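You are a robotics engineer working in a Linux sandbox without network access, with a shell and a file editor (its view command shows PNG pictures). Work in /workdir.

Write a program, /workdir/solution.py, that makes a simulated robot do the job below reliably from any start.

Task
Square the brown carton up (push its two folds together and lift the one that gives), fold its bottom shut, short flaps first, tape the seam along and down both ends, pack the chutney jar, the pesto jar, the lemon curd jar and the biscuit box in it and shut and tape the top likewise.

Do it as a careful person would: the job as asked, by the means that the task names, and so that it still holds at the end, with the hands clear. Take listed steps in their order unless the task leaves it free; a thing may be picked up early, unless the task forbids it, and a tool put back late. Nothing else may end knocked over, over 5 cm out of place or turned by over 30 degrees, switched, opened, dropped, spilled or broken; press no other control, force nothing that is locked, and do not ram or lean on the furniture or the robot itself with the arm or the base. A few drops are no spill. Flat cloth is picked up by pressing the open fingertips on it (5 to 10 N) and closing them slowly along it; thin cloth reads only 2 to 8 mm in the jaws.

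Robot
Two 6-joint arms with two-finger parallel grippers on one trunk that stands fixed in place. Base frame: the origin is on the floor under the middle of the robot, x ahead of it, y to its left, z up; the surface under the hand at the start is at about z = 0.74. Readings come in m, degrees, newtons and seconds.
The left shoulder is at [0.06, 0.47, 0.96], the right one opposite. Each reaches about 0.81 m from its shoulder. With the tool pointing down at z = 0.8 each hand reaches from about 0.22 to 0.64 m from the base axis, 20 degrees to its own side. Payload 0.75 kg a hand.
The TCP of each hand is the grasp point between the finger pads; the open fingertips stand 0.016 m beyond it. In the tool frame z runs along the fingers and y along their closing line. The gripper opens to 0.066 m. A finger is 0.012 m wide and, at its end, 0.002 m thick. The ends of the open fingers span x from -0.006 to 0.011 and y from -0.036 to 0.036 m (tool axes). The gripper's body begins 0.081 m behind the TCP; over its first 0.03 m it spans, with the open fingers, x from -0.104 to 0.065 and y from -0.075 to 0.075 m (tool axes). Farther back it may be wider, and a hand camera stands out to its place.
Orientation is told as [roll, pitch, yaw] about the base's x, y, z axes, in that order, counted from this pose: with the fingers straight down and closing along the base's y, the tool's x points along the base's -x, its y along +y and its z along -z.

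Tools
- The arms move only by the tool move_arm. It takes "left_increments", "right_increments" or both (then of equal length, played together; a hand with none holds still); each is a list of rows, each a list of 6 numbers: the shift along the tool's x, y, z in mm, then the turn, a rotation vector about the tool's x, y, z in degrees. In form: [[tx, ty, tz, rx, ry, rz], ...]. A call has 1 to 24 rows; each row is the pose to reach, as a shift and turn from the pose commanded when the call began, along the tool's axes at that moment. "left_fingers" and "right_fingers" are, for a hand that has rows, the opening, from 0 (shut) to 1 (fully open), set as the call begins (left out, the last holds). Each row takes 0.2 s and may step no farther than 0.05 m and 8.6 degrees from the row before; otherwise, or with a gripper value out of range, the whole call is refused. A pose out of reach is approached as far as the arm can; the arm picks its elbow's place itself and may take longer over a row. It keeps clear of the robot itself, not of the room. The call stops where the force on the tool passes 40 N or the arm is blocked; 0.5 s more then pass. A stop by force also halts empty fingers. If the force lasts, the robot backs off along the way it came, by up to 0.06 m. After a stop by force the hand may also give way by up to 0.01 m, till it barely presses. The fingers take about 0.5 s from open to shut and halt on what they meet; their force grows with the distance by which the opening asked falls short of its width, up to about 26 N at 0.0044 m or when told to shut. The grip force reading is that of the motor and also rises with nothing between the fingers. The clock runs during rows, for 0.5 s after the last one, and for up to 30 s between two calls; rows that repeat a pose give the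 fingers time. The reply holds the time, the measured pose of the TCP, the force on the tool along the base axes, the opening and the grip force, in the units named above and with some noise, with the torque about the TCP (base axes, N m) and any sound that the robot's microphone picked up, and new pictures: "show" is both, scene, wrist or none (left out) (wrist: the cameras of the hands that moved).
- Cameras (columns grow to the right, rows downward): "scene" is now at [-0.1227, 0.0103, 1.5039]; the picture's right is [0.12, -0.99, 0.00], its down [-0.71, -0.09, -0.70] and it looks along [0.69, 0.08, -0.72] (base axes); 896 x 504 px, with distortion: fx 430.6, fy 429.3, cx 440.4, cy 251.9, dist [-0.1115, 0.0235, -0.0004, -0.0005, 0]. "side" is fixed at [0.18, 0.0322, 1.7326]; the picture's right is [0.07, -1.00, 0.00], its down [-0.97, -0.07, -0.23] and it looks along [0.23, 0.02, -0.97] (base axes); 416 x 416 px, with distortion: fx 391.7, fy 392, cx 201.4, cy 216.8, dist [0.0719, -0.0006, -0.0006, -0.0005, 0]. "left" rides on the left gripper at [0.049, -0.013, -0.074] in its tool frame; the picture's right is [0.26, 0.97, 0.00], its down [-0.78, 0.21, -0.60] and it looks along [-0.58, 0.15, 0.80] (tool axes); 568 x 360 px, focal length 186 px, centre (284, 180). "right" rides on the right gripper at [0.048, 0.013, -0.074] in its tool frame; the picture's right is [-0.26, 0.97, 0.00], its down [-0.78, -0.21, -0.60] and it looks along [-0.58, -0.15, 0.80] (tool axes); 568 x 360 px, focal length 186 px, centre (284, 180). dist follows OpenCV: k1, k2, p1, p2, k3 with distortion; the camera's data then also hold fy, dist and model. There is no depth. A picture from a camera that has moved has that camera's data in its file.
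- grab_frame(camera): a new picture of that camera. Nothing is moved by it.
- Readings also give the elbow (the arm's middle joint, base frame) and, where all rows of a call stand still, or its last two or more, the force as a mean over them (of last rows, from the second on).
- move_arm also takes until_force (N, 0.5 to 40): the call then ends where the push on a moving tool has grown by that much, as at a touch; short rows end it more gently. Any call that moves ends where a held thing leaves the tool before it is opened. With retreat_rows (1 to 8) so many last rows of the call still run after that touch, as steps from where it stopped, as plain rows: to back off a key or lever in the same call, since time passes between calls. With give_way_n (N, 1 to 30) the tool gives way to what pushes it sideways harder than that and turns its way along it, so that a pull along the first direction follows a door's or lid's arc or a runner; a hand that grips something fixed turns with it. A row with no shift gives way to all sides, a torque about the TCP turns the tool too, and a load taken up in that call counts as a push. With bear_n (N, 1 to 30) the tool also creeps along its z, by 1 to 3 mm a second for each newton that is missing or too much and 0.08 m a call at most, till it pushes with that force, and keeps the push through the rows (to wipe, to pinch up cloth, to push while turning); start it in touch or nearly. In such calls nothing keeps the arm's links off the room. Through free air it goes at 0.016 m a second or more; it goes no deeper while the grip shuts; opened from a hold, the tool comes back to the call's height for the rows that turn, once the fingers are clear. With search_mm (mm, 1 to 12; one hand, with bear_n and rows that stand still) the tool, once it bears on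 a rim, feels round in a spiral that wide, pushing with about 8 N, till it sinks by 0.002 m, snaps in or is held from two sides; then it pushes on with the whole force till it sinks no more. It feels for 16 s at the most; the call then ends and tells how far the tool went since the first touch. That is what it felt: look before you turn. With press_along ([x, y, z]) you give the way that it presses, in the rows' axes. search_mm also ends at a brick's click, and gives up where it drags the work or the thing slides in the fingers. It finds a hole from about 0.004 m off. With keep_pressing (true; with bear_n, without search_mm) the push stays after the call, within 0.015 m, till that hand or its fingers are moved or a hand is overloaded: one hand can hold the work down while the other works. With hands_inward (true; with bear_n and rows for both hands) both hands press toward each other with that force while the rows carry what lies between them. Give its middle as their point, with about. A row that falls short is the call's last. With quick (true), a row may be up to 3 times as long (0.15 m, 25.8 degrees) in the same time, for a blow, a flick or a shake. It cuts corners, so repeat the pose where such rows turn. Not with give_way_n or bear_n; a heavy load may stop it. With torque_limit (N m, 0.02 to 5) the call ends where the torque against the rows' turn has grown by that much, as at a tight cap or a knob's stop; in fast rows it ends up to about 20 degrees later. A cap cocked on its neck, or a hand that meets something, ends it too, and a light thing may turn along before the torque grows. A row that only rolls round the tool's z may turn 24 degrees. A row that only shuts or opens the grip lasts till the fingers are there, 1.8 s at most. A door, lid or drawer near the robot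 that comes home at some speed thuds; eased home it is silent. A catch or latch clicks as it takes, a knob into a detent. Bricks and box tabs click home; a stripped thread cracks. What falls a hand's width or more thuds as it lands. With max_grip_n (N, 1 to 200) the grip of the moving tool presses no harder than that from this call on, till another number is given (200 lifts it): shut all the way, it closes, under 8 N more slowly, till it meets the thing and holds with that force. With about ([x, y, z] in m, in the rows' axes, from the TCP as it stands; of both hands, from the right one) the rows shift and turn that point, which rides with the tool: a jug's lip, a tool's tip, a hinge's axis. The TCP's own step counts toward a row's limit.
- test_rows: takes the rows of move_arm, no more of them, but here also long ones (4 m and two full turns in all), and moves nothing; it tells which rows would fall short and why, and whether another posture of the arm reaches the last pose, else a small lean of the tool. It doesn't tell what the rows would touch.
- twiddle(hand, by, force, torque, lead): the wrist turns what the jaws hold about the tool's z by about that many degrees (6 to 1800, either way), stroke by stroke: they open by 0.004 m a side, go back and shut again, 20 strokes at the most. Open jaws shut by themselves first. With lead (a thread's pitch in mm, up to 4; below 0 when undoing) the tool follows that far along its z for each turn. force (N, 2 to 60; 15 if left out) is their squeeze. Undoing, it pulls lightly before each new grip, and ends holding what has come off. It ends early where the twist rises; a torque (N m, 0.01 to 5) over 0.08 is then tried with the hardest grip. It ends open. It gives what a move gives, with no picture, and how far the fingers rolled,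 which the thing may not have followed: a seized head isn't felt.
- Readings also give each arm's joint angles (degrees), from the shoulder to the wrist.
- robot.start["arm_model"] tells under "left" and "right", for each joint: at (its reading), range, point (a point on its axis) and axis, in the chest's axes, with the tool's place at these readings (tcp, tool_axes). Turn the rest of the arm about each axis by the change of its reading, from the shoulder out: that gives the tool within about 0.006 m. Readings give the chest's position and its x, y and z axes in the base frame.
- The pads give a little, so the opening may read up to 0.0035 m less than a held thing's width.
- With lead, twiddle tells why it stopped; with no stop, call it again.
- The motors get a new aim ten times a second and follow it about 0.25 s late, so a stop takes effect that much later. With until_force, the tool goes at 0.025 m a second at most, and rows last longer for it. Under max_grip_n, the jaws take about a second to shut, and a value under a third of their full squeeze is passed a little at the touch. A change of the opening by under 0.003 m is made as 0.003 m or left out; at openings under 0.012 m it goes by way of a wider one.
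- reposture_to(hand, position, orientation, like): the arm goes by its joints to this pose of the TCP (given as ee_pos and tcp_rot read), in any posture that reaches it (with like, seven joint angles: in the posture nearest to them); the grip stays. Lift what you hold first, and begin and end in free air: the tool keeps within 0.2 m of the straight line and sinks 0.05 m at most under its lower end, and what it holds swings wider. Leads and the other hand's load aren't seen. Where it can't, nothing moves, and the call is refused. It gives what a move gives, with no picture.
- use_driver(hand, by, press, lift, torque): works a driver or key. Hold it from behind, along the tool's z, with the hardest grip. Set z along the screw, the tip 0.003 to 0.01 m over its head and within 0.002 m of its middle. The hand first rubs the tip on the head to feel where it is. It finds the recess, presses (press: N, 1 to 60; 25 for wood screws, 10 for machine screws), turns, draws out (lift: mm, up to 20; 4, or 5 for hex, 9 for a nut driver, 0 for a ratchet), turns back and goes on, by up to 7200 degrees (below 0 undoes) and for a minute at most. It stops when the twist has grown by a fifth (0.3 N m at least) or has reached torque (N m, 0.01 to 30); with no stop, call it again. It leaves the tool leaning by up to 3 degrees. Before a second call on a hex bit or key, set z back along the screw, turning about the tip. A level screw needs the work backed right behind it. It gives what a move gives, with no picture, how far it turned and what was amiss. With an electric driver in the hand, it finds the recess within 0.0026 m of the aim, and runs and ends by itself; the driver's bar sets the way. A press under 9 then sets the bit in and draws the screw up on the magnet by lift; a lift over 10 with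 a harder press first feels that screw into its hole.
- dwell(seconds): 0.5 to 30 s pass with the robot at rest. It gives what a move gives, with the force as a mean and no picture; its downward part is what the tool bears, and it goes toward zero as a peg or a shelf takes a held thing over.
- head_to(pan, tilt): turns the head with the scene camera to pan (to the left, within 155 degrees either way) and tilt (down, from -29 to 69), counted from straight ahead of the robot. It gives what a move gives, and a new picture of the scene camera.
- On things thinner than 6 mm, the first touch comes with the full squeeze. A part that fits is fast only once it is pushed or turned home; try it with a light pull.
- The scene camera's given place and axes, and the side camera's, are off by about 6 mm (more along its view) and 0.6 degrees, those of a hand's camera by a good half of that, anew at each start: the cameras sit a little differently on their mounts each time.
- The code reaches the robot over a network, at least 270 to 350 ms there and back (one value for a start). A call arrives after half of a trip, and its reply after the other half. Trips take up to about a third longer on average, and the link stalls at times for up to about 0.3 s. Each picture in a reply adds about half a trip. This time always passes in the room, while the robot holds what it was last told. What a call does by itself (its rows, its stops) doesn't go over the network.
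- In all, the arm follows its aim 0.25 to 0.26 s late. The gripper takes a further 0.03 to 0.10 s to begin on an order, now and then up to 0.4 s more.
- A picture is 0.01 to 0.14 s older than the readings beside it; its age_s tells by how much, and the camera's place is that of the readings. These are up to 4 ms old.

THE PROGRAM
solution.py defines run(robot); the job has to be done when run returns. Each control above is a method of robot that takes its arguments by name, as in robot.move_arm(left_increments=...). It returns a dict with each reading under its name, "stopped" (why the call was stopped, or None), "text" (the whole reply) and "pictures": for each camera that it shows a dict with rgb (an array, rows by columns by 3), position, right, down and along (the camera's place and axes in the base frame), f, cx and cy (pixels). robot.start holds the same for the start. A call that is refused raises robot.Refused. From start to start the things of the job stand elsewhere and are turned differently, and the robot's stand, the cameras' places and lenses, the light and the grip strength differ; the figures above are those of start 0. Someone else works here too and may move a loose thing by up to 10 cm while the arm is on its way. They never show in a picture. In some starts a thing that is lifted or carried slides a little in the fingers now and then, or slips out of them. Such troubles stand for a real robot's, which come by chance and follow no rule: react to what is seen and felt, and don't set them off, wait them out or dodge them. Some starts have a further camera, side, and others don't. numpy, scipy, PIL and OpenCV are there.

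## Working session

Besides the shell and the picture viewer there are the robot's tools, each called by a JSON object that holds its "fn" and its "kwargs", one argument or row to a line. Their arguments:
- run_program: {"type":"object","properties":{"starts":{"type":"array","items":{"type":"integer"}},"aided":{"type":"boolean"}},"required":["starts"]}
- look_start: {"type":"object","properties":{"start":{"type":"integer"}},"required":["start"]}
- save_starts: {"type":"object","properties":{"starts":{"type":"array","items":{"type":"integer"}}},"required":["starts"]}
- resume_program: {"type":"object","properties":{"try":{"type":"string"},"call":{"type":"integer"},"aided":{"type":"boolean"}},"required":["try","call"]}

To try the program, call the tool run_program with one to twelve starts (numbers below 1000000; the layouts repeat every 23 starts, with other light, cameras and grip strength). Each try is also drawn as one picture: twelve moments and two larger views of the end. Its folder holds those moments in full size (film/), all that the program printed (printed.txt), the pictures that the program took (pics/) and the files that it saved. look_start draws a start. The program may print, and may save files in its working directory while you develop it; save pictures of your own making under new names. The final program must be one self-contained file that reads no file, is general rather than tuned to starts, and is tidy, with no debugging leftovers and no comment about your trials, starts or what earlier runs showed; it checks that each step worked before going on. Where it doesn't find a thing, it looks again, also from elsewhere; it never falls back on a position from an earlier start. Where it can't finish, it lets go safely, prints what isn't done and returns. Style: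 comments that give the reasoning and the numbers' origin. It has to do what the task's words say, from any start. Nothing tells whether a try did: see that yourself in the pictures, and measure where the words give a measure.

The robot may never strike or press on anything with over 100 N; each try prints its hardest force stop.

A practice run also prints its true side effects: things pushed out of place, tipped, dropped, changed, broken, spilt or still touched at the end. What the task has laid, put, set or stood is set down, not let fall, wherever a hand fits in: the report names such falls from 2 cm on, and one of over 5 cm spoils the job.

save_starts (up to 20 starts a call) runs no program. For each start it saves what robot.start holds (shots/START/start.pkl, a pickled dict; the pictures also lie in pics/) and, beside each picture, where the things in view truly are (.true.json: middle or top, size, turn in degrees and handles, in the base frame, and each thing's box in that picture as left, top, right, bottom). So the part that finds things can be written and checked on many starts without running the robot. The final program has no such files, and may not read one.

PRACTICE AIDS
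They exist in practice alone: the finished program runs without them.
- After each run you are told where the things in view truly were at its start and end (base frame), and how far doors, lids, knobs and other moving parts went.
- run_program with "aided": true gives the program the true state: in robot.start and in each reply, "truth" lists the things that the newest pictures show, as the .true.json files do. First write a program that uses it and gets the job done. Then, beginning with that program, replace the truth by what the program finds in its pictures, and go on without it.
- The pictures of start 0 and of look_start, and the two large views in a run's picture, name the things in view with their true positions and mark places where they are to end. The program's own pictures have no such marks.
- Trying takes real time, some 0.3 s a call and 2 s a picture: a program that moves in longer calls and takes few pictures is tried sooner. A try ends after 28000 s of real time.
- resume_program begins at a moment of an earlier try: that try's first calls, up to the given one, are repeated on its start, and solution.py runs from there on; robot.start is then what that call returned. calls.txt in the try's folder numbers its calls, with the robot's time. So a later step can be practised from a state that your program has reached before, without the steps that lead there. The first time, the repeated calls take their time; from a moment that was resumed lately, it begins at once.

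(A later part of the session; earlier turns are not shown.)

```bash
cd /workdir; cat src/f_tape.py; cat dev/u1.py; cat dev/x.py; cat mk.sh
```

```text
# ----------------------------------------------------------------------------
# Taping.  Lifted by the front of its handle, the gun swings nose down between the pads till the handle's tail
# rests against the gripper, after 46 to 54 degrees.  That is its seat.
# ----------------------------------------------------------------------------
SEAT = 49.0


def seated(seat):
    """The held gun in the tool's frame: its axes (nose, left, the roller's axle) and the middle of its roller."""
    axes = turn(Y, -seat) @ np.diag([1.0, -1.0, -1.0])
    return axes, axes @ vec(0.202, -0.033, 0.011)


def holds_gun(arm):
    return 0.018 < arm.gap < 0.027


def gun_grasp(arm, gun, lift=0.0):
    """The hand on the lying gun's handle, or on the way up from it, on which the roller stays put.

    The hand leans a little to keep the wrist bent, and turns off the handle's line where the wrist's range ends.
    """
    front, nose = gun
    point = flat(front) - nose * 0.03
    for skew in sorted(range(-14, 15), key=abs):
        way = turn(Z, skew) @ nose
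        axes = tool_axes(leaning(way, 8)[:, 2], way)
        low, high = (arm.postures(arm.within_reach((point + Z * (TABLE + z), axes)))[0] for z in (0.026, 0.25))
        if min(room(low - arm.offsets), room(high - arm.offsets)) > 3.5 and low[5] * high[5] > 0:
            return point + nose * np.interp(lift, (0.03, 0.12), (0, 0.04)) + Z * (TABLE + 0.026 + lift), axes
    raise Failed("the right hand cannot reach the tape gun")


def take_gun(job):
    body, right = job.body, job.body.right
    for _ in range(4):
        body.travel({right: ASIDE}, fingers={right: 1})
        job.seek_gun()
        body.travel({right: (gun_grasp(right, job.gun)[0] + Z * 0.17, gun_grasp(right, job.gun)[1])})
        found = find_gun(job.eyes.look("right"), job.gun[0], 0.2)
        if found is None or np.linalg.norm(flat(found[0] - job.gun[0])) > 0.025:
            continue
        job.gun = found
        point, axes = gun_grasp(right, found)
        body.travel({right: (point + Z * 0.05, axes)})
        body.place({right: (point, axes)}, step=0.012)
        body.grip({right: 0}, max_grip_n=11)  # in a hard grip it would not swing
        if holds_gun(right):
            job.gun_home = job.gun_home or found
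            right.load = 2.0, seated(SEAT)[1] / 2
            with contextlib.suppress(Stopped):
                body.move({right: [gun_grasp(right, found, lift) for lift in (0.06, 0.12, 0.22)]}, step=0.012, rest=3)
            body.grip({right: 0}, max_grip_n=200)
            if holds_gun(right):
                right.nose = seated(SEAT)[1]
                return
        right.load = 0.0, Z
        body.grip({right: 1}, max_grip_n=200)
        body.move({right: (flat(right.goal[0]) + Z * 0.95, right.goal[1])})
    raise Failed("the right hand does not get hold of the tape gun")


def return_gun(job):
    body, right = job.body, job.body.right
    body.travel({right: gun_grasp(right, job.gun_home, 0.22)})
    right.nose, right.load = Z * TIP, (0.0, Z)
    body.move({right: [gun_grasp(right, job.gun_home, lift) for lift in (0.12, 0.06, 0.002)]}, step=0.01)
    body.grip({right: 1})
    job.gun, job.gun_home = job.gun_home, None
    body.move({right: right.shifted(Z * 0.15)})
    body.travel({right: PARKED})


def roller_at(carton, seat, along, height, slope, roll=0.0):
    """The hand's pose that has the roller's middle `along` the seam and `height` over the shut flaps.

    The handle stands `slope` degrees up from the way of travel; `roll` turns the gun about the seam.
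    """
    a, s = carton.along, carton.side
    gun, roller = seated(seat)
    nose = -turn(s, -slope) @ a
    axes = turn(a, roll) @ np.column_stack([nose, np.cross(s, nose), s]) @ gun.T
    return carton.lid + a * along + Z * height - axes @ roller, axes


def find_seat(job, carton):
    """Hold the gun over the seam's far end and see where its tape is: a degree of swing moves it by 3.5 mm.

    The tape is a band 48 mm wide, with a log ratio of red to blue of 1.3 where card has 0.7.
    """
    body, right = job.body, job.body.right
    gun, roller = seated(SEAT)
    point, axes = roller_at(carton, SEAT, -0.17, 0.06, 105)
    body.travel({right: (point + carton.side * 0.05, axes)})
    body.place({right: (point, axes)})
    nose, left, axle = (right.pose[1] @ gun).T
    colours = job.eyes.look().strip(right.pose[0] + right.pose[1] @ roller - left * 0.012, -nose, axle, 0.03)
    tint = np.clip(np.median(colours[..., 0] - colours[..., 2], 0), 0.4, 1.3)
    band = np.correlate(tint, np.repeat((-1 / 16, 0, 1 / 45, 0, -1 / 16), (8, 4, 45, 4, 8)), "valid")
    if band.max() < 0.45 or band.argmax() in (0, len(band) - 1):
        raise Failed("the tape gun does not sit in the hand as it should")
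    return SEAT - (band.argmax() - len(band) // 2) / 3.5


def lay_tape(job):
    """Roll the tape up the far wall, along the seam and down the near wall, and cut it there.

    The roller (12 mm radius) touches a wall 115 mm from the middle.  The gun lays tape only while its handle
    is within 110 degrees of the way of travel, and every 20 mm of it are heard to rip off the roll.
    """
    body = job.body
    left, right = body.arms
    carton = squared(job.locate(HELD))
    a, s = carton.along, carton.side
    seat = find_seat(job, carton)
    right.nose = seated(seat)[1]

    def roll(*stages, push=None, step=0.005, **options):
        body.move({right: [roller_at(carton, seat, *stage) for stage in stages]}, step=step, swing=3,
                  push=None if push is None else {right: push}, **options)

    for along in (-0.145, -0.128):
        body.place({right: roller_at(carton, seat, along, -0.043, 105)})
    body.heard.clear()
    roll((-0.104, -0.043, 105), push=a * 5, rest=2)
    roll((-0.104, 0.022, 105))
    roll((-0.09, 0.022, 100), push=0 * Z)  # pressed down any sooner, the roller catches on the edge
    roll((-0.09, 0.008, 100), push=-Z * 4)
    roll((-0.005, 0.008, 100))
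    if body.heard.count("rip") < 3:
        raise Failed("the tape does not take")

    # Half taped, the flaps stay shut: the left hand leaves the seam and holds the carton by its left edge.
    body.move({left: [left.shifted(Z * 0.03 + a * 0.01), left.shifted(Z * 0.05 + a * 0.05 - s * 0.08),
                      left.shifted(Z * 0.05 + a * 0.05 - s * 0.16)]}, push={left: 0 * Z}, step=0.015)
    point, axes = tips_at(on_flap(carton, LEFT, 90, 0.019, 0.002) - a * 0.04, leaning(s, 50))
    body.travel({left: (point + Z * 0.04 - s * 0.05, axes)})
    body.place({left: (point + Z * 0.02, axes)})
    body.move({left: (point, axes)}, push={left: -Z * 8}, step=0.006)

    roll((0.03, 0.008, 85), (0.06, 0.008, 65), (0.095, 0.008, 47))
    roll((0.13, 0.010, 33), push=-Z)
    roll((0.135, 0.0, 13, 8), push=0 * Z)
    # The pressed roller hangs a centimetre and more below its goal.  On the low, upright carton the gripper
    # would meet the robot's platform from a depth of 30 mm on.
    deepest = 0.024 if carton.lower.min() > 45 else 0.04
    for depth in np.arange(0.002, 0.04, 0.005):
        roll((0.111, -depth, 13, 8), push=-a * 5)
        if (carton.lid - right.pose[0] - right.pose[1] @ right.nose)[2] > deepest - 0.003:
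            break
    roll((0.113, -depth - 0.008, 21, 8), (0.115, -depth - 0.008, 55))  # the blade meets the tape at about 48 degrees
    roll((0.145, -depth, 52), (0.145, 0.06, 60), push=0 * Z, step=0.01)
    body.move({right: right.shifted(s * 0.15 + Z * 0.05)})
    body.move({left: [left.shifted(Z * 0.03), left.shifted(Z * 0.1 - s * 0.08)]}, push={left: 0 * Z}, step=0.012)
    body.travel({left: PARKED})


def taped(view, start, along, across, length):
    """Whether tape lies on every 20 mm of a line: 8 to 18 mm from it, the colour is not that of 30 to 42 mm."""
    colours = view.strip(start, along, across, length)
    cells = colours.reshape(-1, 20, *colours.shape[1:])[:, 6:14].mean(1)
    aside = abs(np.arange(cells.shape[1]) - cells.shape[1] // 2)
    change = cells[:, (aside >= 8) & (aside <= 18)].mean(1) - cells[:, (aside >= 30) & (aside <= 42)].mean(1)
    return np.linalg.norm(change, axis=1).min() > 0.07


def check_tape(job):
    """See that the tape runs along the whole seam and 40 mm down either end.  The far one takes the hand's camera."""
    body, right = job.body, job.body.right
    carton = squared(job.locate(TAPED))
    a, s = carton.along, carton.side
    near, far = (carton.lid + a * (LENGTH / 2 + BOARD) * sign for sign in (1, -1))
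    scene = job.eyes.look()
    back = unit(s * 0.5 - a)
    body.travel({right: tips_at(far + back * 0.11 + Z * 0.05, leaning(-back, -15))}, fingers={right: 1})
    hand = job.eyes.look("right")
    body.travel({right: PARKED})
    if not (taped(scene, far + a * BOARD, a, s, LENGTH) and taped(scene, near, -Z, s, 0.04) and taped(hand, far, -Z, s, 0.04)):
        raise Failed("the tape does not cover the seam and both ends")


def seal(job):
    """Fold the upper end shut and tape it."""
    if job.carton.lower.min() < 45 and abs(job.carton.corner - 90) > 15:
        square_up(job)
    for step in (fold_flaps, take_gun, lay_tape, return_gun, check_tape):
        step(job)
WATCH=('fwall',)
def roller_at(carton, seat, along, height, slope, roll=0.0, yaw=0.0):
    a, s = carton.along, carton.side
    gun, roller = seated(seat)
    nose = -turn(s, -slope) @ a
    axes = turn(Z,yaw) @ turn(a, roll) @ np.column_stack([nose, np.cross(s, nose), s]) @ gun.T
    return carton.lid + a * along + Z * height - axes @ roller, axes
def fwall(job):
    body = job.body
    left, right = body.arms
    carton = squared(job.locate(HELD))
    a, s = carton.along, carton.side
    seat = find_seat(job, carton)
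    right.nose = seated(seat)[1]
    def roll(*stages, push=None, step=0.005, **options):
        body.move({right: [roller_at(carton, seat, *stage) for stage in stages]}, step=step, swing=3,
                  push=None if push is None else {right: push}, **options)
    W=122,-14,-4
    for along in (-0.145, -0.132):
        body.place({right: roller_at(carton, seat, along, -0.043, *W)})
    for h,fs in ((-.043,(4,6,8,10)),(-.026,(4,6,8,10)),(-.006,(4,6,8,10))):
        for f in fs:
            roll((-0.128, h, *W), push=a * 0,step=.01)
            body.heard.clear()
            roll((-0.112, h, *W), push=a * f,step=.03)
            if body.heard: break
    roll((-0.125,-0.006,*W),push=a*0)
    roll((-0.118,0.02,*W))
    roll((-0.092,0.022,98,0,0))
    roll((-0.09, 0.008, 95), push=-Z * 4)
    for al in (-.07,-.05): roll((al, 0.008, 95))
def run(robot):
    global JOB; JOB=job=Job(robot); job.restore('103_start5','lay_tape'); fwall(job); job.body.call('head_to',pan=150,tilt=-25)
WATCH=()
def marked(name):
    f=globals()[name]
    def g(job,*a):
        job.mark(name+"'"*sum(t.rstrip("'")==name for t in job.hist)); return f(job,*a)
    g.__name__=name; globals()[name]=g; return f,g
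_m=dict(marked(n) for n in 'get_ready square_up lift_tube fold_flaps fold_short_flaps fold_left_flap take_gun lay_tape check_tape turn_over spread_flaps pack let_go'.split())
STAGES=tuple((_m.get(s,s),n) for s,n in STAGES)
def print(*a):
    e=sys.exc_info()[1]
    log('**',JOB.body.n,*a,*(['%s:%d'%(f.name,f.lineno) for f in traceback.extract_tb(e.__traceback__)[1:] if f.name!='g'] if e else [])); builtins.print(*a)
def run(robot,resume=None):
    """resume=(run, mark, index of the stage, steps to finish that stage with)"""
    global JOB; JOB=job=Job(robot); first=0
    try:
        if resume:
            job.restore(*resume[:2]); first=resume[2]
            if len(resume)>3:
                try:
                    for s in resume[3]: s(job)
                    first+=1
                except Failed as e: print(e); let_go(job); look_again(job,STAGES[first][0])
        for stage,name in STAGES[first:LAST]:
            if not see_through(job,stage,name): print('NOT DONE',name); break
        else: print('ALL DONE')
    except Exception as e: print('CRASH',repr(e))
    job.mark('end'); job.peek('end')
    if QUIET: job.body.call('head_to',pan=150,tilt=-25)
LAST=None; QUIET=True
#!/bin/bash
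cd /workdir; cat src/*.py dev/hooks.py "$@" > solution.py; python3 -m py_compile solution.py
```

```bash
cd /workdir; cat src/c_room.py src/d_square.py
```

```text
# ----------------------------------------------------------------------------
# What must not be touched, and the state of the job.
# ----------------------------------------------------------------------------
PARKED = vec(40, -9, 96, 0, 93, 5)  # either arm's joints with the hand high on its own side
ASIDE = vec(0, -9, 96, 0, 93, 0)  # the same, out of the scene camera's way


def block(x, y, z):
    return np.array(list(itertools.product(*(np.linspace(a, b, int((b - a) / 0.025) + 2) for a, b in (x, y, z)))))


# The gripper in the tool's frame: rail, depth camera, hand camera, wrist, and the open fingers' backs.
GRIPPER = np.vstack([block((-0.023, 0.023), (-0.075, 0.075), (-0.111, -0.081)),
                     block((-0.104, -0.04), (-0.022, 0.022), (-0.13, -0.085)),
                     block((0.037, 0.065), (-0.026, 0.026), (-0.088, -0.06)),
                     block((-0.035, 0.035), (-0.035, 0.035), (-0.24, -0.111))])
FINGERS = np.array([(x * width, y * back, z) for z, width, back in ((0.014, 0.006, 0.036), (-0.01, 0.011, 0.047),
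                                                                    (-0.03, 0.015, 0.056), (-0.055, 0.02, 0.065))
                    for x in (-1, 1) for y in (-1, 1)])


def posts(points, radius, top):
    """Obstacles are upright cylinders: x, y, radius and height of the top."""
    return np.array([(*point[:2], radius, top) for point in points]).reshape(-1, 4)


def gun_posts(front, nose):
    """The lying tape gun, from its handle's front end: handle, roll, and the arm that bears the roller."""
    left = np.cross(Z, nose)
    return np.vstack([posts(np.linspace(front, front - nose * 0.125, 7), 0.015, TABLE + 0.045),
                      posts([front + nose * 0.058 + left * 0.03], 0.053, TABLE + 0.06),
                      posts(np.linspace(front, front + nose * 0.155 - left * 0.03, 7), 0.02, TABLE + 0.06)])


def midline(points, half, count):
    middle = points.mean(0)
    way = np.linalg.svd(points - middle)[2][0]
    return np.linspace(middle - way * half, middle + way * half, count)


def distance(points, obstacles):
    """From the nearest of the points to the nearest obstacle."""
    beside = np.linalg.norm(points[:, None, :2] - obstacles[:, :2], axis=2) - obstacles[:, 2]
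    return np.maximum(beside, points[:, 2:] - obstacles[:, 3]).min(initial=1)


def leeway(arm, pose, obstacles, carton=None):
    """How far (m) the hand at this pose is from trouble; below 0 it is in it.

    A degree to a joint's limit or to a nearly straight wrist counts as 3 mm.  The robot's own platform ends
    at x = 0.2 and z = 0.82, and the robot refuses to bring a wrist within 0.12 m of its shoulder's axis.
    """
    found = arm.postures(pose)
    if not found or np.linalg.norm(pose[0] - pose[1][:, 2] * HAND - arm.shoulder) > REACH:
        return -1.0
    wrist = pose[0] - pose[1][:, 2] * HAND - arm.shoulder
    points = pose[0] + np.vstack([GRIPPER, FINGERS]) @ pose[1].T
    margins = [room(found[0]) * 0.003, (found[0][4] - 15) * 0.003, np.hypot(*wrist[:2]) - 0.12,
               np.maximum(points[:, 0] - 0.2, points[:, 2] - 0.82).min(), distance(points, obstacles)]
    if carton:
        middles, axes, halves = carton.boards()
        margins.append((abs(np.einsum("bij,nbj->nbi", axes, points[:, None] - middles)) - halves).max(2).min())
    return min(margins)


# How far the carton's freedoms are in doubt when it is looked for, in each of its states.
FLAT = changes(0.02, 0.003, 0.3, 5)
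LYING = changes(0.02, 0.001, 0.5, 6, corner=12, upper=2, lower=2)
HANGING = changes(0.012, 0.005, 3, 3, corner=12, upper=3, lower=2)
STANDING = changes(0.015, 0.001, 0.5, 6, corner=8, upper=12, lower=2)
HELD = changes(0.008, 0.001, 0.5, 4, corner=3, upper=10, lower=1)
TAPED = changes(0.015, 0.001, 0.5, 6, corner=1, upper=2, lower=2)
WIDE = 20, 14, 10, 7, 5, 4, 3  # how many pixels off an edge is sought, round by round, after a rough guess


class Job:
    """The robot, and what it has seen."""

    def __init__(self, robot):
        self.body = Body(robot)
        self.eyes = Eyes(self.body)
        self.carton = self.edge = self.tray = self.gun = None
        self.gun_home = None  # where the tape gun lay, till it is put back
        self.aloft = ()  # the arms that hold the carton off the table
        self.carried = None  # the thing to pack that is in the left hand
        self.packed = []

    def views(self, arm, spot):
        """Pictures to seek a thing in: the scene camera's, then a hand's from above round `spot`."""
        yield self.eyes.look()
        for swing in (0, -25, 25):
            out = turn(Z, swing) @ unit(flat(spot - arm.shoulder))
            self.body.travel({arm: tips_at(flat(spot) - out * 0.14 + Z * 0.97, leaning(out, 5))}, fingers={arm: 1})
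            yield self.eyes.look(arm.name)

    def seek(self, name, finder, arm, spot):
        for view in self.views(arm, spot):
            found = finder(view)
            if found is not None:
                return found
        raise Failed(f"the {name} is nowhere to be seen")

    def survey(self):
        """Look over the table with the arms aside."""
        self.body.travel(dict.fromkeys(self.body.arms, ASIDE))
        self.edge = find_table_edge(self.eyes.look())
        self.tray = self.seek("tray", find_tray, self.body.left, vec(0.5, 0.2, 0))
        self.seek_gun()

    def seek_gun(self):
        right = self.body.right
        ahead = flat(right.shoulder) + X * 0.42
        self.gun = self.seek("tape gun", lambda view: find_gun(view, ahead, 0.35), right, ahead)

    def obstacles(self):
        """The tray, the row of things down its middle, and the tape gun."""
        return np.vstack([posts(self.tray, 0.002, TABLE + 0.013), gun_posts(*self.gun),
                          posts(midline(self.tray, 0.14, 12), 0.03, TRAY_FLOOR + JAR[1])])

    def locate(self, doubt, *hands, guess=None):
        """Find the carton near where it should be; failing that, farther off, and then with all cameras."""
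        guess = guess or self.carton
        views = [self.eyes.look(camera) for camera in ("scene", *(arm.name for arm in hands))]
        carton, shares = self.eyes.fit(guess, doubt, views)
        for more in ((), [arm for arm in self.body.arms if arm.offsets.any() and arm not in hands]):
            if shares[0] < 0.75:
                views += [self.eyes.look(arm.name) for arm in more]
                other, others = self.eyes.fit(views[0].search(guess, 110, 50), doubt, views, WIDE)
                if others[0] > shares[0]:
                    carton, shares = other, others
        if shares[0] < 0.5:
            raise Failed("the carton does not look as it should")
        self.carton = carton
        return carton

    def relocate(self, *options):
        """After a mishap: of several (guess, doubt) as to how the carton is now, take what fits the picture best."""
        view = self.eyes.look()
        carton, shares = max((self.eyes.fit(start, doubt, [view], WIDE) for guess, doubt in options
                              for start in (guess, view.search(guess, 110, 50))), key=lambda fit: fit[1][0])
        if shares[0] < 0.6:
            raise Failed("the carton does not look as it should")
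        self.carton = carton
        return carton

    def free_place(self, overhang, x, y, gap):
        """The place for the standing carton nearest to (x, y) that keeps `gap` from the tray and has its
        middle `overhang` behind the table's edge.  Where it must be farther ahead, it is farther left too, or
        the left hand would not reach it.
        """
        ahead = max(x, self.edge + overhang)
        corners = np.array([ALONG * i * 0.104 + np.cross(Z, ALONG) * j * 0.079 for i, j in ((1, 1), (1, -1), (-1, -1), (-1, 1))])
        place = vec(ahead, y + ahead - x, TABLE)
        while distance(rim(place + corners), self.obstacles()) < gap and place[1] > -0.14:
            place -= Y * 0.005
        return place


ALONG = heading(160)  # the seam's direction at which both hands reach all four flaps, and the gun the seam

# Postures that look at the flat carton and between them move every joint widely: of some hundred such
# postures, the seven that leave the least doubt in the fingertips' place (0.8 mm).
VIEWPOINTS = {
    "left": ((43, 35, 85, 78, 55, -55), (43, 48, 42, 31, 88, -96), (81, 37, 70, -63, 69, -135), (79, 29, 96, -74, 55, -92),
             (77, 41, 60, -40, 76, 23), (76, 45, 44, -21, 86, 88), (32, 53, 51, 73, 81, 111)),
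    "right": ((6, 34, 70, 53, 98, 117), (72, 47, 47, -28, 105, 54), (79, 19, 110, -68, 81, 14), (84, 34, 86, -56, 89, -108),
              (79, 37, 75, -54, 102, -144), (21, 36, 55, 28, 92, -160), (18, 22, 100, 55, 65, -20))}


def calibrate(job):
    """Use the flat carton as a target to find the joints' offsets and how the three cameras are mounted.

    As read, the fingertips are up to 15 mm and 6 degrees off; afterwards they agree with the pictures to 1 or 2 mm.
    """
    body, eyes = job.body, job.eyes
    for _ in range(3):
        job.locate(FLAT)
        views = [eyes.look()]
        for arm in body.arms:
            for q in VIEWPOINTS[arm.name]:
                body.travel({arm: vec(*q)}, fingers={arm: 1}, rest=2)
                views.append(eyes.look(arm.name))
            body.travel({arm: PARKED})
        views.append(eyes.look())
        before = dict(eyes.errors)
        carton, shares = eyes.fit(lying(job.carton.wall(LEFT)[0], job.carton.along), changes(0.02, 0.0005, 0.1, 3), views,
                                  (36, 30, 20, 12, 8, 5, 4, 3, 3), learn=True)
        if min(shares[0], shares[-1]) > 0.7 and np.median(shares) > 0.7:
            job.carton = carton
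            for arm in body.arms:
                arm.offsets = eyes.errors[arm.name][6:]
                body.reposture(arm, ASIDE)
            return
        eyes.errors = before  # the carton was moved meanwhile
    raise Failed("the cameras do not agree about the carton")


# ----------------------------------------------------------------------------
# Squaring the carton.  It comes flat with its bottom flaps toward the robot.  `origin` is on the table under
# the middle of its lower long wall, and `across` runs from its left fold to its right one.
# ----------------------------------------------------------------------------
def flat_frame(carton):
    return flat(carton.wall(LEFT)[0]) + Z * TABLE, unit(flat(carton.along))


def footprint(origin, across, spare=0.0):
    up = np.cross(Z, across) * (HEIGHT / 2 + FLAP)
    start, end = origin - across * LENGTH / 2, origin + across * (LENGTH / 2 + WIDTH + spare)
    return rim(np.array([start - up, start + up, end + up, end - up]))


def corner_at(point, toward, tilt):
    """The shut, leaning hand with the upper corner of its 12 mm wide fingertips at `point`."""
    axes = leaning(toward, tilt)
    return tips_at(point + axes[:, 0] * 0.006, axes)


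def beside_folds(body, origin, across, gap, height):
    """The push only buckles the carton where it acts on the creases themselves, 3.5 and 9 mm above the table.

    A fingertip that stands on the table meets them with its upper corner when it leans by 15 and by 42 degrees.
    """
    return {body.left: corner_at(origin - across * (LENGTH / 2 + gap) + Z * (height + 0.003), across, 15),
            body.right: corner_at(origin + across * (LENGTH / 2 + WIDTH + gap) + Z * (height + 0.008), -across, 42)}


def in_fold(crease, across, angle):
    """The right hand with its fingertip's corner in the notch of the fold, which turns half as fast as the
    wall that rises from `crease`; and the way from there to the other fold.
    """
    wall = turn(np.cross(across, Z), angle) @ across * WIDTH
    return corner_at(crease + wall, -across, np.interp(angle, (20, 50, 90), (42, 25, 3))), -unit(across * LENGTH + wall)


def opening(stop, crease, across):
    """Left pose, right pose, way to push and the tube, stage by stage; the left fingertips begin at `stop`.

    The creases spring back by 50 degrees, so the tube is opened to 80 to stay open at 30.  The rising left
    wall would meet the left hand's camera: that hand leans away, a little sideways to keep its wrist bent.
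    Meanwhile the tube is handed to the right, so that it does not lean over the tray, and turned to where
    the right wrist stays bent when it takes the flap.
    """
    for angle, aside, ahead, lean, share in ((46, 0.01, 0, 15, 0), (50, 0.04, 0, 22, 0.5), (62, 0.06, 0, 33, 1), (82, 0.07, 0, 42, 1),
                                             (62, 0.06, 0.01, 33, 1), (48, 0.05, 0.02, 22, 1), (32, 0.04, 0.025, 15, 1)):
        swing = turn(Z, (-72 - bearing(across)) * share)
        way, tips = swing @ across, stop + across * aside + np.cross(Z, across) * ahead
        axes = tool_axes(way * np.tan(np.radians(lean)) + np.cross(way, Z) * (lean - 15) / 90 - Z, -way)
        there = tips + swing @ (crease - stop)
        yield tips_at(tips, axes), *in_fold(there, way, angle), lying(there - way * LENGTH / 2, way, 28)


def roof_grasp(carton, back, lift, dip):
    """The right hand at the lying tube's upper bottom flap, its fingers `dip` degrees below level.

    Dipped like the forearm, by about 50 degrees, they swerve to the right to keep the wrist bent.
    """
    across = unit(flat(carton.along))
    up = np.cross(Z, across)
    point = carton.crease(RIGHT)[0] + across * 0.02 - up * (0.05 + back) + Z * lift
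    return point, turn(Z, np.interp(dip, (30, 50), (0, -22))) @ tool_axes(turn(across, -dip) @ up, across)


# There is no room behind the flap for a straight way in: the lower finger swings under its edge.
ROOF_WAY = (0.035, 0.03, 50), (0.018, 0.005, 40), (0, 0, 28)


def squaring_place(job):
    """Where, between tray and tape gun, the hands have the most room for squaring the carton."""
    body, obstacles = job.body, job.obstacles()

    def margins(origin, across):
        outline = footprint(origin, across)
        yield min(distance(outline, obstacles), 0.64 - outline[:, 0].max(), origin[0] - across[0] * 0.12 - job.edge)
        for arm, pose in beside_folds(body, origin, across, 0.018, 0).items():
            yield leeway(arm, pose, obstacles)
        stages = list(opening(origin - across * LENGTH / 2, origin + across * LENGTH / 2, across))
        for stage in ROOF_WAY[-2:]:
            yield leeway(body.right, roof_grasp(stages[-1][3], *stage), obstacles)
        for pose, *_ in stages[3::3]:
            yield leeway(body.left, pose, obstacles) + 0.005

    best = -1, None
    for x, y, yaw in itertools.product(np.arange(0.35, 0.47, 0.015), np.arange(-0.2, 0.04, 0.015), range(-105, -44, 5)):
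        place, cost, merit = (vec(x, y, TABLE), heading(yaw)), 0.05 * np.hypot(x - 0.39, y + 0.1) + 0.0001 * abs(yaw + 70), 1
        for margin in margins(*place):
            merit = min(merit, min(margin, 0.03) - cost)
            if merit < best[0]:
                break
        else:
            best = merit, place
    return best[1]


def pads(spots, origin, across, height=0.0):
    """The open hands on {arm: (across, up)} of the flat carton.  Fingertips only grip within 15 degrees of upright."""
    poses = {}
    for arm, (right, up) in spots.items():
        spot = origin + across * right + np.cross(Z, across) * up + Z * height
        poses[arm] = tips_at(spot, leaning(unit(flat(spot - arm.shoulder)), 12 if arm.name == "left" else 4))
    return poses


def plan_drag(job, start, goal):
    """Where the hands press on the flat carton, and the way they slide it by, between the tray and the tape gun."""
    body, obstacles = job.body, job.obstacles()
    farthest = max(0.64, footprint(*start)[:, 0].max()) + 0.01
    choices = [{body.left: (-0.055, up), body.right: (0.19, 0)} for up in (0, -0.04, -0.08, 0.04, 0.08)]

    def clearance(frame):
        outline = footprint(*frame)
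        return min(distance(outline, obstacles), farthest - outline[:, 0].max(), 0.02)

    def reach(spots, frame):
        return min(leeway(arm, pose, obstacles) for arm, pose in pads(spots, *frame, 0.02).items())

    def route(bulge, late):
        """Poses about the carton's middle, with a bulge in the way and the turn made early or late."""
        ends = [origin + across * WIDTH / 2 for origin, across in (start, goal)]
        for share in np.linspace(0, 1, 9):
            across = heading(bearing(start[1]) + wrap(bearing(goal[1]) - bearing(start[1])) * share ** late)
            yield ends[0] + (ends[1] - ends[0]) * share + bulge * np.sin(share * np.pi) - across * WIDTH / 2, across

    ways = [list(route(vec(x, y, 0), late)) for x in (0, -0.03) for y in (0, 0.03, -0.03) for late in (1, 0.4, 2.5)]
    for way, spots in itertools.product(sorted(ways, key=lambda way: -sum(map(clearance, way))), choices):
        if all(reach(spots, frame) > 0.005 for frame in way):
            return spots, way
    # One hand cannot turn the carton; it only brings it to where the other one reaches.
    frames = [(start[0] + vec(x, y, 0), start[1]) for x in np.arange(0.02, -0.15, -0.02) for y in np.arange(-0.02, 0.2, 0.02)]
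    end = max(frames, key=lambda frame: min(clearance(frame), frame[0][0] - job.edge - 0.04,
                                            max(reach(spots, frame) for spots in choices[::2]))
              - 0.02 * np.linalg.norm(frame[0] - goal[0]))
    return {body.right: (WIDTH / 2, 0)}, [start, end]


def drag_flat(job, goal, tolerance):
    """Slide the flat carton under the fingertips till no point of it is farther from its goal than `tolerance`."""
    body = job.body
    for _ in range(8):
        start = flat_frame(job.locate(FLAT))
        if np.linalg.norm(footprint(*start) - footprint(*goal), axis=1).max() < tolerance:
            return
        hands, way = plan_drag(job, start, goal)
        body.travel(pads(hands, *start, 0.11), fingers=dict.fromkeys(hands, 1))
        body.place(pads(hands, *start, 0.035))
        if np.linalg.norm(flat_frame(job.locate(FLAT))[0] - start[0]) < 0.015:  # still where it was
            body.move(pads(hands, *start, 0.026))
            body.feel(dict.fromkeys(hands, -Z), 0.04, lag=0.0025, step=0.003)
            heights = {arm: arm.goal[0][2] - pose[0][2] for arm, pose in pads(hands, *start).items()}
            body.move({arm: [pads(hands, *frame, heights[arm])[arm] for frame in way[1:]] for arm in hands}, step=0.012, swing=3)
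            for _ in range(2):  # the soft arms trail by a centimetre and more
                body.move({arm: arm.shifted(flat(pose[0] - arm.pose[0])) for arm, pose in pads(hands, *way[-1]).items()}, step=0.012)
            body.move({arm: (arm.pose[0] + Z * 0.01, arm.goal[1]) for arm in hands})
            job.carton = lying(*way[-1])
        body.move({arm: arm.shifted(Z * 0.1) for arm in hands})
        body.travel(dict.fromkeys(hands, PARKED))
        tolerance += 0.002
    raise Failed("the flat carton does not follow the hands")


def pop_open(job, raised):
    """Push the two folds together and lift the right one till the tube pops open, then open it wide.

    `raised` sets the right fingertip higher on its fold.  A tube that has once popped stays ajar.
    """
    body = job.body
    left, right = body.arms
    origin, across = flat_frame(job.carton)
    ajar = job.carton.corner if job.carton.corner > 7 else None

    def hands(height):
        poses = beside_folds(body, origin, across, 0.014, height)
        if ajar:
            poses[right] = in_fold(origin + across * (LENGTH / 2 + 0.014) + Z * (height - 0.004), across, ajar)[0]
        return poses

    body.travel(hands(0.12), fingers={left: 0, right: 0})
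    body.place(hands(0.03))
    if np.linalg.norm(flat_frame(job.locate(LYING))[0] - origin) > 0.006:
        return
    body.place(hands(0.01))
    body.feel({left: -Z} if ajar else {left: -Z, right: -Z}, 0.03, lag=0.003, step=0.003)
    body.move({left: (flat(left.goal[0]) + Z * (left.pose[0][2] - 0.004), left.goal[1]),
               right: (flat(right.goal[0]) + Z * (right.pose[0][2] + raised), right.goal[1])})
    if not body.feel({right: -across}, 0.07, lag=0.006 if ajar else 0.014, step=0.007):
        return
    right.goal = right.pose[0], right.goal[1]
    crease = right.tips - right.goal[1][:, 0] * 0.006 - turn(np.cross(across, Z), ajar or 2) @ across * WIDTH
    # It buckles at 15 to 20 N.  At 44 degrees the fold of a carton that is still flat lies 23 mm outside the arc.
    for angle, force in ((2, 6), (6, 12), (10, 18), (14, 21), (21, 12), (32, 7), (44, 6))[5 if ajar else 0:]:
        pose, way = in_fold(crease, across, angle)
        body.move({right: pose}, push={right: way * force}, step=0.01, rest=1)
        if abs(right.lag @ across) > 0.012:
            body.move({right: in_fold(crease + across * 0.012, across, ajar or 2)[0]}, push={right: 0 * Z}, step=0.01)
            return
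    job.carton = job.carton.changed(changes(corner=12))
    # Pushed along the table, the left fingertips would dig in.
    body.move({left: (left.pose[0] + Z * 0.005, left.goal[1])})
    for stop, pose, way, job.carton in opening(left.goal[0] + left.goal[1][:, 2] * TIP, crease, across):
        body.move({left: stop, right: pose}, push={right: way * 6}, step=0.012, swing=4)
    body.move({}, push={right: 0 * Z})


def open_tube(job):
    """From the flat carton to a tube that lies open by about 30 degrees."""
    body = job.body
    left, right = body.arms
    place = squaring_place(job)
    for raised in (0, 0.001, -0.002, 0.002, 0, -0.003):
        if job.locate(LYING).corner > 23:
            return
        if job.carton.corner < 7:
            body.travel({right: PARKED})
            job.carton = lying(*flat_frame(job.carton))
            drag_flat(job, place, 0.014)
        with contextlib.suppress(Stopped):
            pop_open(job, raised)
        across = flat_frame(job.carton)[1]
        body.move({right: [right.shifted(across * 0.015), right.shifted(across * 0.015 + Z * 0.1)],
                   left: [left.shifted(Z * 0.03 - across * 0.015), left.shifted(Z * 0.15 - across * 0.03)]},
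                  push={right: 0 * Z})
        body.travel({left: PARKED})
    raise Failed("the carton does not pop open")


def holds_card(arm):
    """A 3.5 mm board reads 2 to 4 mm in the jaws."""
    return 0.0013 < arm.gap < 0.007


def pinch(crease, outward, angle, back):
    """The hand that holds a flap by its free edge, `angle` degrees inward from upright."""
    flap = turn(np.cross(outward, Z), angle) @ Z
    return crease + flap * 0.05, tool_axes(-flap, back)


def long_flaps(body, place, yaw, corner, spreads=(0, 0)):
    """Both hands' poses on the long flaps of a tube that hangs 2 cm above `place`.

    They hold toward opposite corners, so that bringing them together squares the tube.
    """
    centre, along = place + Z * (FLAP + HEIGHT + 0.02), heading(yaw)
    side, half = np.cross(Z, along), heading(yaw + corner) * WIDTH / 2
    return {body.left: pinch(centre - half - along * 0.04, -side, -spreads[0], along),
            body.right: pinch(centre + half + along * 0.02, side, -spreads[1], along)}


def lift_tube(job, place):
    """Take the lying tube by its upper bottom flap and let it hang bottom up."""
    body, right = job.body, job.body.right
    for _ in range(3):
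        body.move({right: roof_grasp(job.carton, 0.03, 0.11, 75)}, fingers={right: 0.65})
        tube = job.locate(LYING)
        way = [roof_grasp(tube, *stage) for stage in ROOF_WAY]
        body.place({right: way[0]}, step=0.02, swing=4)
        body.place({right: way[1:]}, step=0.012, swing=4)
        body.grip({right: 0})
        if holds_card(right):
            break
        body.grip({right: 0.65})
        body.move({right: way[1::-1]}, step=0.012, swing=4)
    else:
        raise Failed("the right hand does not get hold of the tube's flap")
    job.aloft = right,
    # Turning about the level long edge keeps the tube's weight from shearing it.
    hung = long_flaps(body, place + vec(-0.035, -0.05, 0), -112, tube.corner)[right]
    body.place({right: [roof_grasp(tube, -0.01, 0.07, 32), roof_grasp(tube, -0.02, 0.135, 50),
                        roof_grasp(tube, -0.02, 0.18, 90), hung]}, step=0.015, swing=4)
    job.locate(HANGING, guess=tube.carried(roof_grasp(tube, 0, 0, 0), right.pose))


def lift_standing_tube(job, place):
    """Take a tube that already stands, but askew, by its right flap."""
    body, right = job.body, job.body.right
    tube = take_flaps(job, {right: lambda carton: nip(carton, RIGHT, carton.upper[RIGHT], carton.along, 0, 0.02)})
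    job.aloft, start = (right,), right.pose
    hung = long_flaps(body, place + vec(-0.02, -0.02, 0), np.interp(tube.corner, (30, 90), (-115, -155)), tube.corner)[right]
    body.place({right: [right.shifted(Z * 0.02), hung]}, step=0.012, swing=4)
    job.locate(HANGING, guess=tube.carried(start, right.pose))


def bend_square(job, place):
    """The left hand takes the other long flap, both bend the hanging tube square, and the right sets it down."""
    body = job.body
    left, right = body.arms
    for _ in range(3):
        along = unit(flat(job.carton.along))
        point, axes = pinch(job.carton.crease(LEFT)[0] - along * 0.04, np.cross(along, Z), 0, along)
        # Wider open, the inner finger would land on the short flap next to this one.
        body.travel({left: (point + Z * 0.06 + Y * 0.02, axes)}, fingers={left: 0.42})
        body.place({left: (point + Z * 0.045, axes)})
        body.move({left: (point, axes)}, step=0.015)
        body.grip({left: 0})
        if holds_card(left) and left.lag[2] > -0.008:
            break
        body.grip({left: 0.42})
        body.move({left: left.shifted(Z * 0.07)})
        job.locate(HANGING, left)
    else:
        raise Failed("the left hand does not get hold of the tube's flap")
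    # The creases spring back by about 47 degrees: bent to their limit of 135 they leave the tube square.
    # A crease is stiff till it has once been bent by 20 degrees.  The left flap is loosened here, for a
    # push to fold it later; the right one stays stiff, for the short flaps to square the tube against.
    for x, y, yaw, corner, spreads in (
            (-0.025, -0.03, -135, 60, (5, 5)), (-0.015, 0, -155, 90, (20, 5)), (-0.015, 0.01, -170, 115, (40, 5)),
            (-0.015, 0.01, -175, 148, (52, 5)), (-0.015, 0.01, -175, 122, (30, 5)), (-0.025, 0.02, -172, 104, (-8, 6))):
        if corner > min(job.carton.corner, 89):
            body.move(long_flaps(body, place + vec(x, y, 0), yaw, corner, spreads), step=0.01, swing=4)
    body.grip({left: 0.7})
    body.move({left: left.shifted(Z * 0.05 + Y * 0.03)})
    body.travel({left: PARKED})


def set_down(job, place):
    """The right hand, which holds the right long flap, stands the tube on `place`."""
    body, right = job.body, job.body.right
    over = long_flaps(body, place, bearing(ALONG), 90)[right]
    body.place({right: over}, step=0.01, swing=4)
    tube = job.locate(HANGING, guess=standing(place, ALONG).changed(changes(height=0.02)))
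    body.move({right: right.shifted(flat(place - tube.centre) - Z * 0.008)}, step=0.01)
    body.feel({right: -Z}, 0.025, lag=0.002, step=0.003)
    job.aloft = ()
    body.grip({right: 0.7})
    body.move({right: right.shifted(Z * 0.06)})
    job.locate(STANDING, guess=standing(place, ALONG).but(corner=tube.corner))


def sight_flat(job, view):
    """Seek the flat carton all over the table."""
    carton, shares = job.eyes.fit(view.search(lying(vec(0.46, -0.08, 0), -Y), 120, 60), FLAT, [view])
    job.carton = carton if shares[0] > 0.6 else None
    return job.carton


def get_ready(job):
    """Find the things, bring the flat carton between the hands and calibrate on it."""
    body = job.body
    for arm in body.arms:
        body.reposture(arm, ASIDE)
    body.call("head_to", pan=-5, tilt=52)  # the head then stays, so that its camera's calibration holds
    job.survey()
    job.seek("carton", lambda view: sight_flat(job, view), body.right, vec(0.45, -0.15, 0))
    drag_flat(job, squaring_place(job), 0.04)
    calibrate(job)
    job.survey()


def square_up(job):
    """Make a square tube of the carton and stand it bottom up."""
    place = job.free_place(0.08, 0.355, -0.07, 0.03)
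    bending = vec(0.345, min(place[1], -0.07), TABLE)
    if job.carton.up[2] < 0.5:
        open_tube(job)
        lift_tube(job, bending)
    else:
        lift_standing_tube(job, bending)
    bend_square(job, bending)
    set_down(job, place)
    if abs(job.carton.corner - 90) > 15:
        raise Failed("the tube does not stay square")
```

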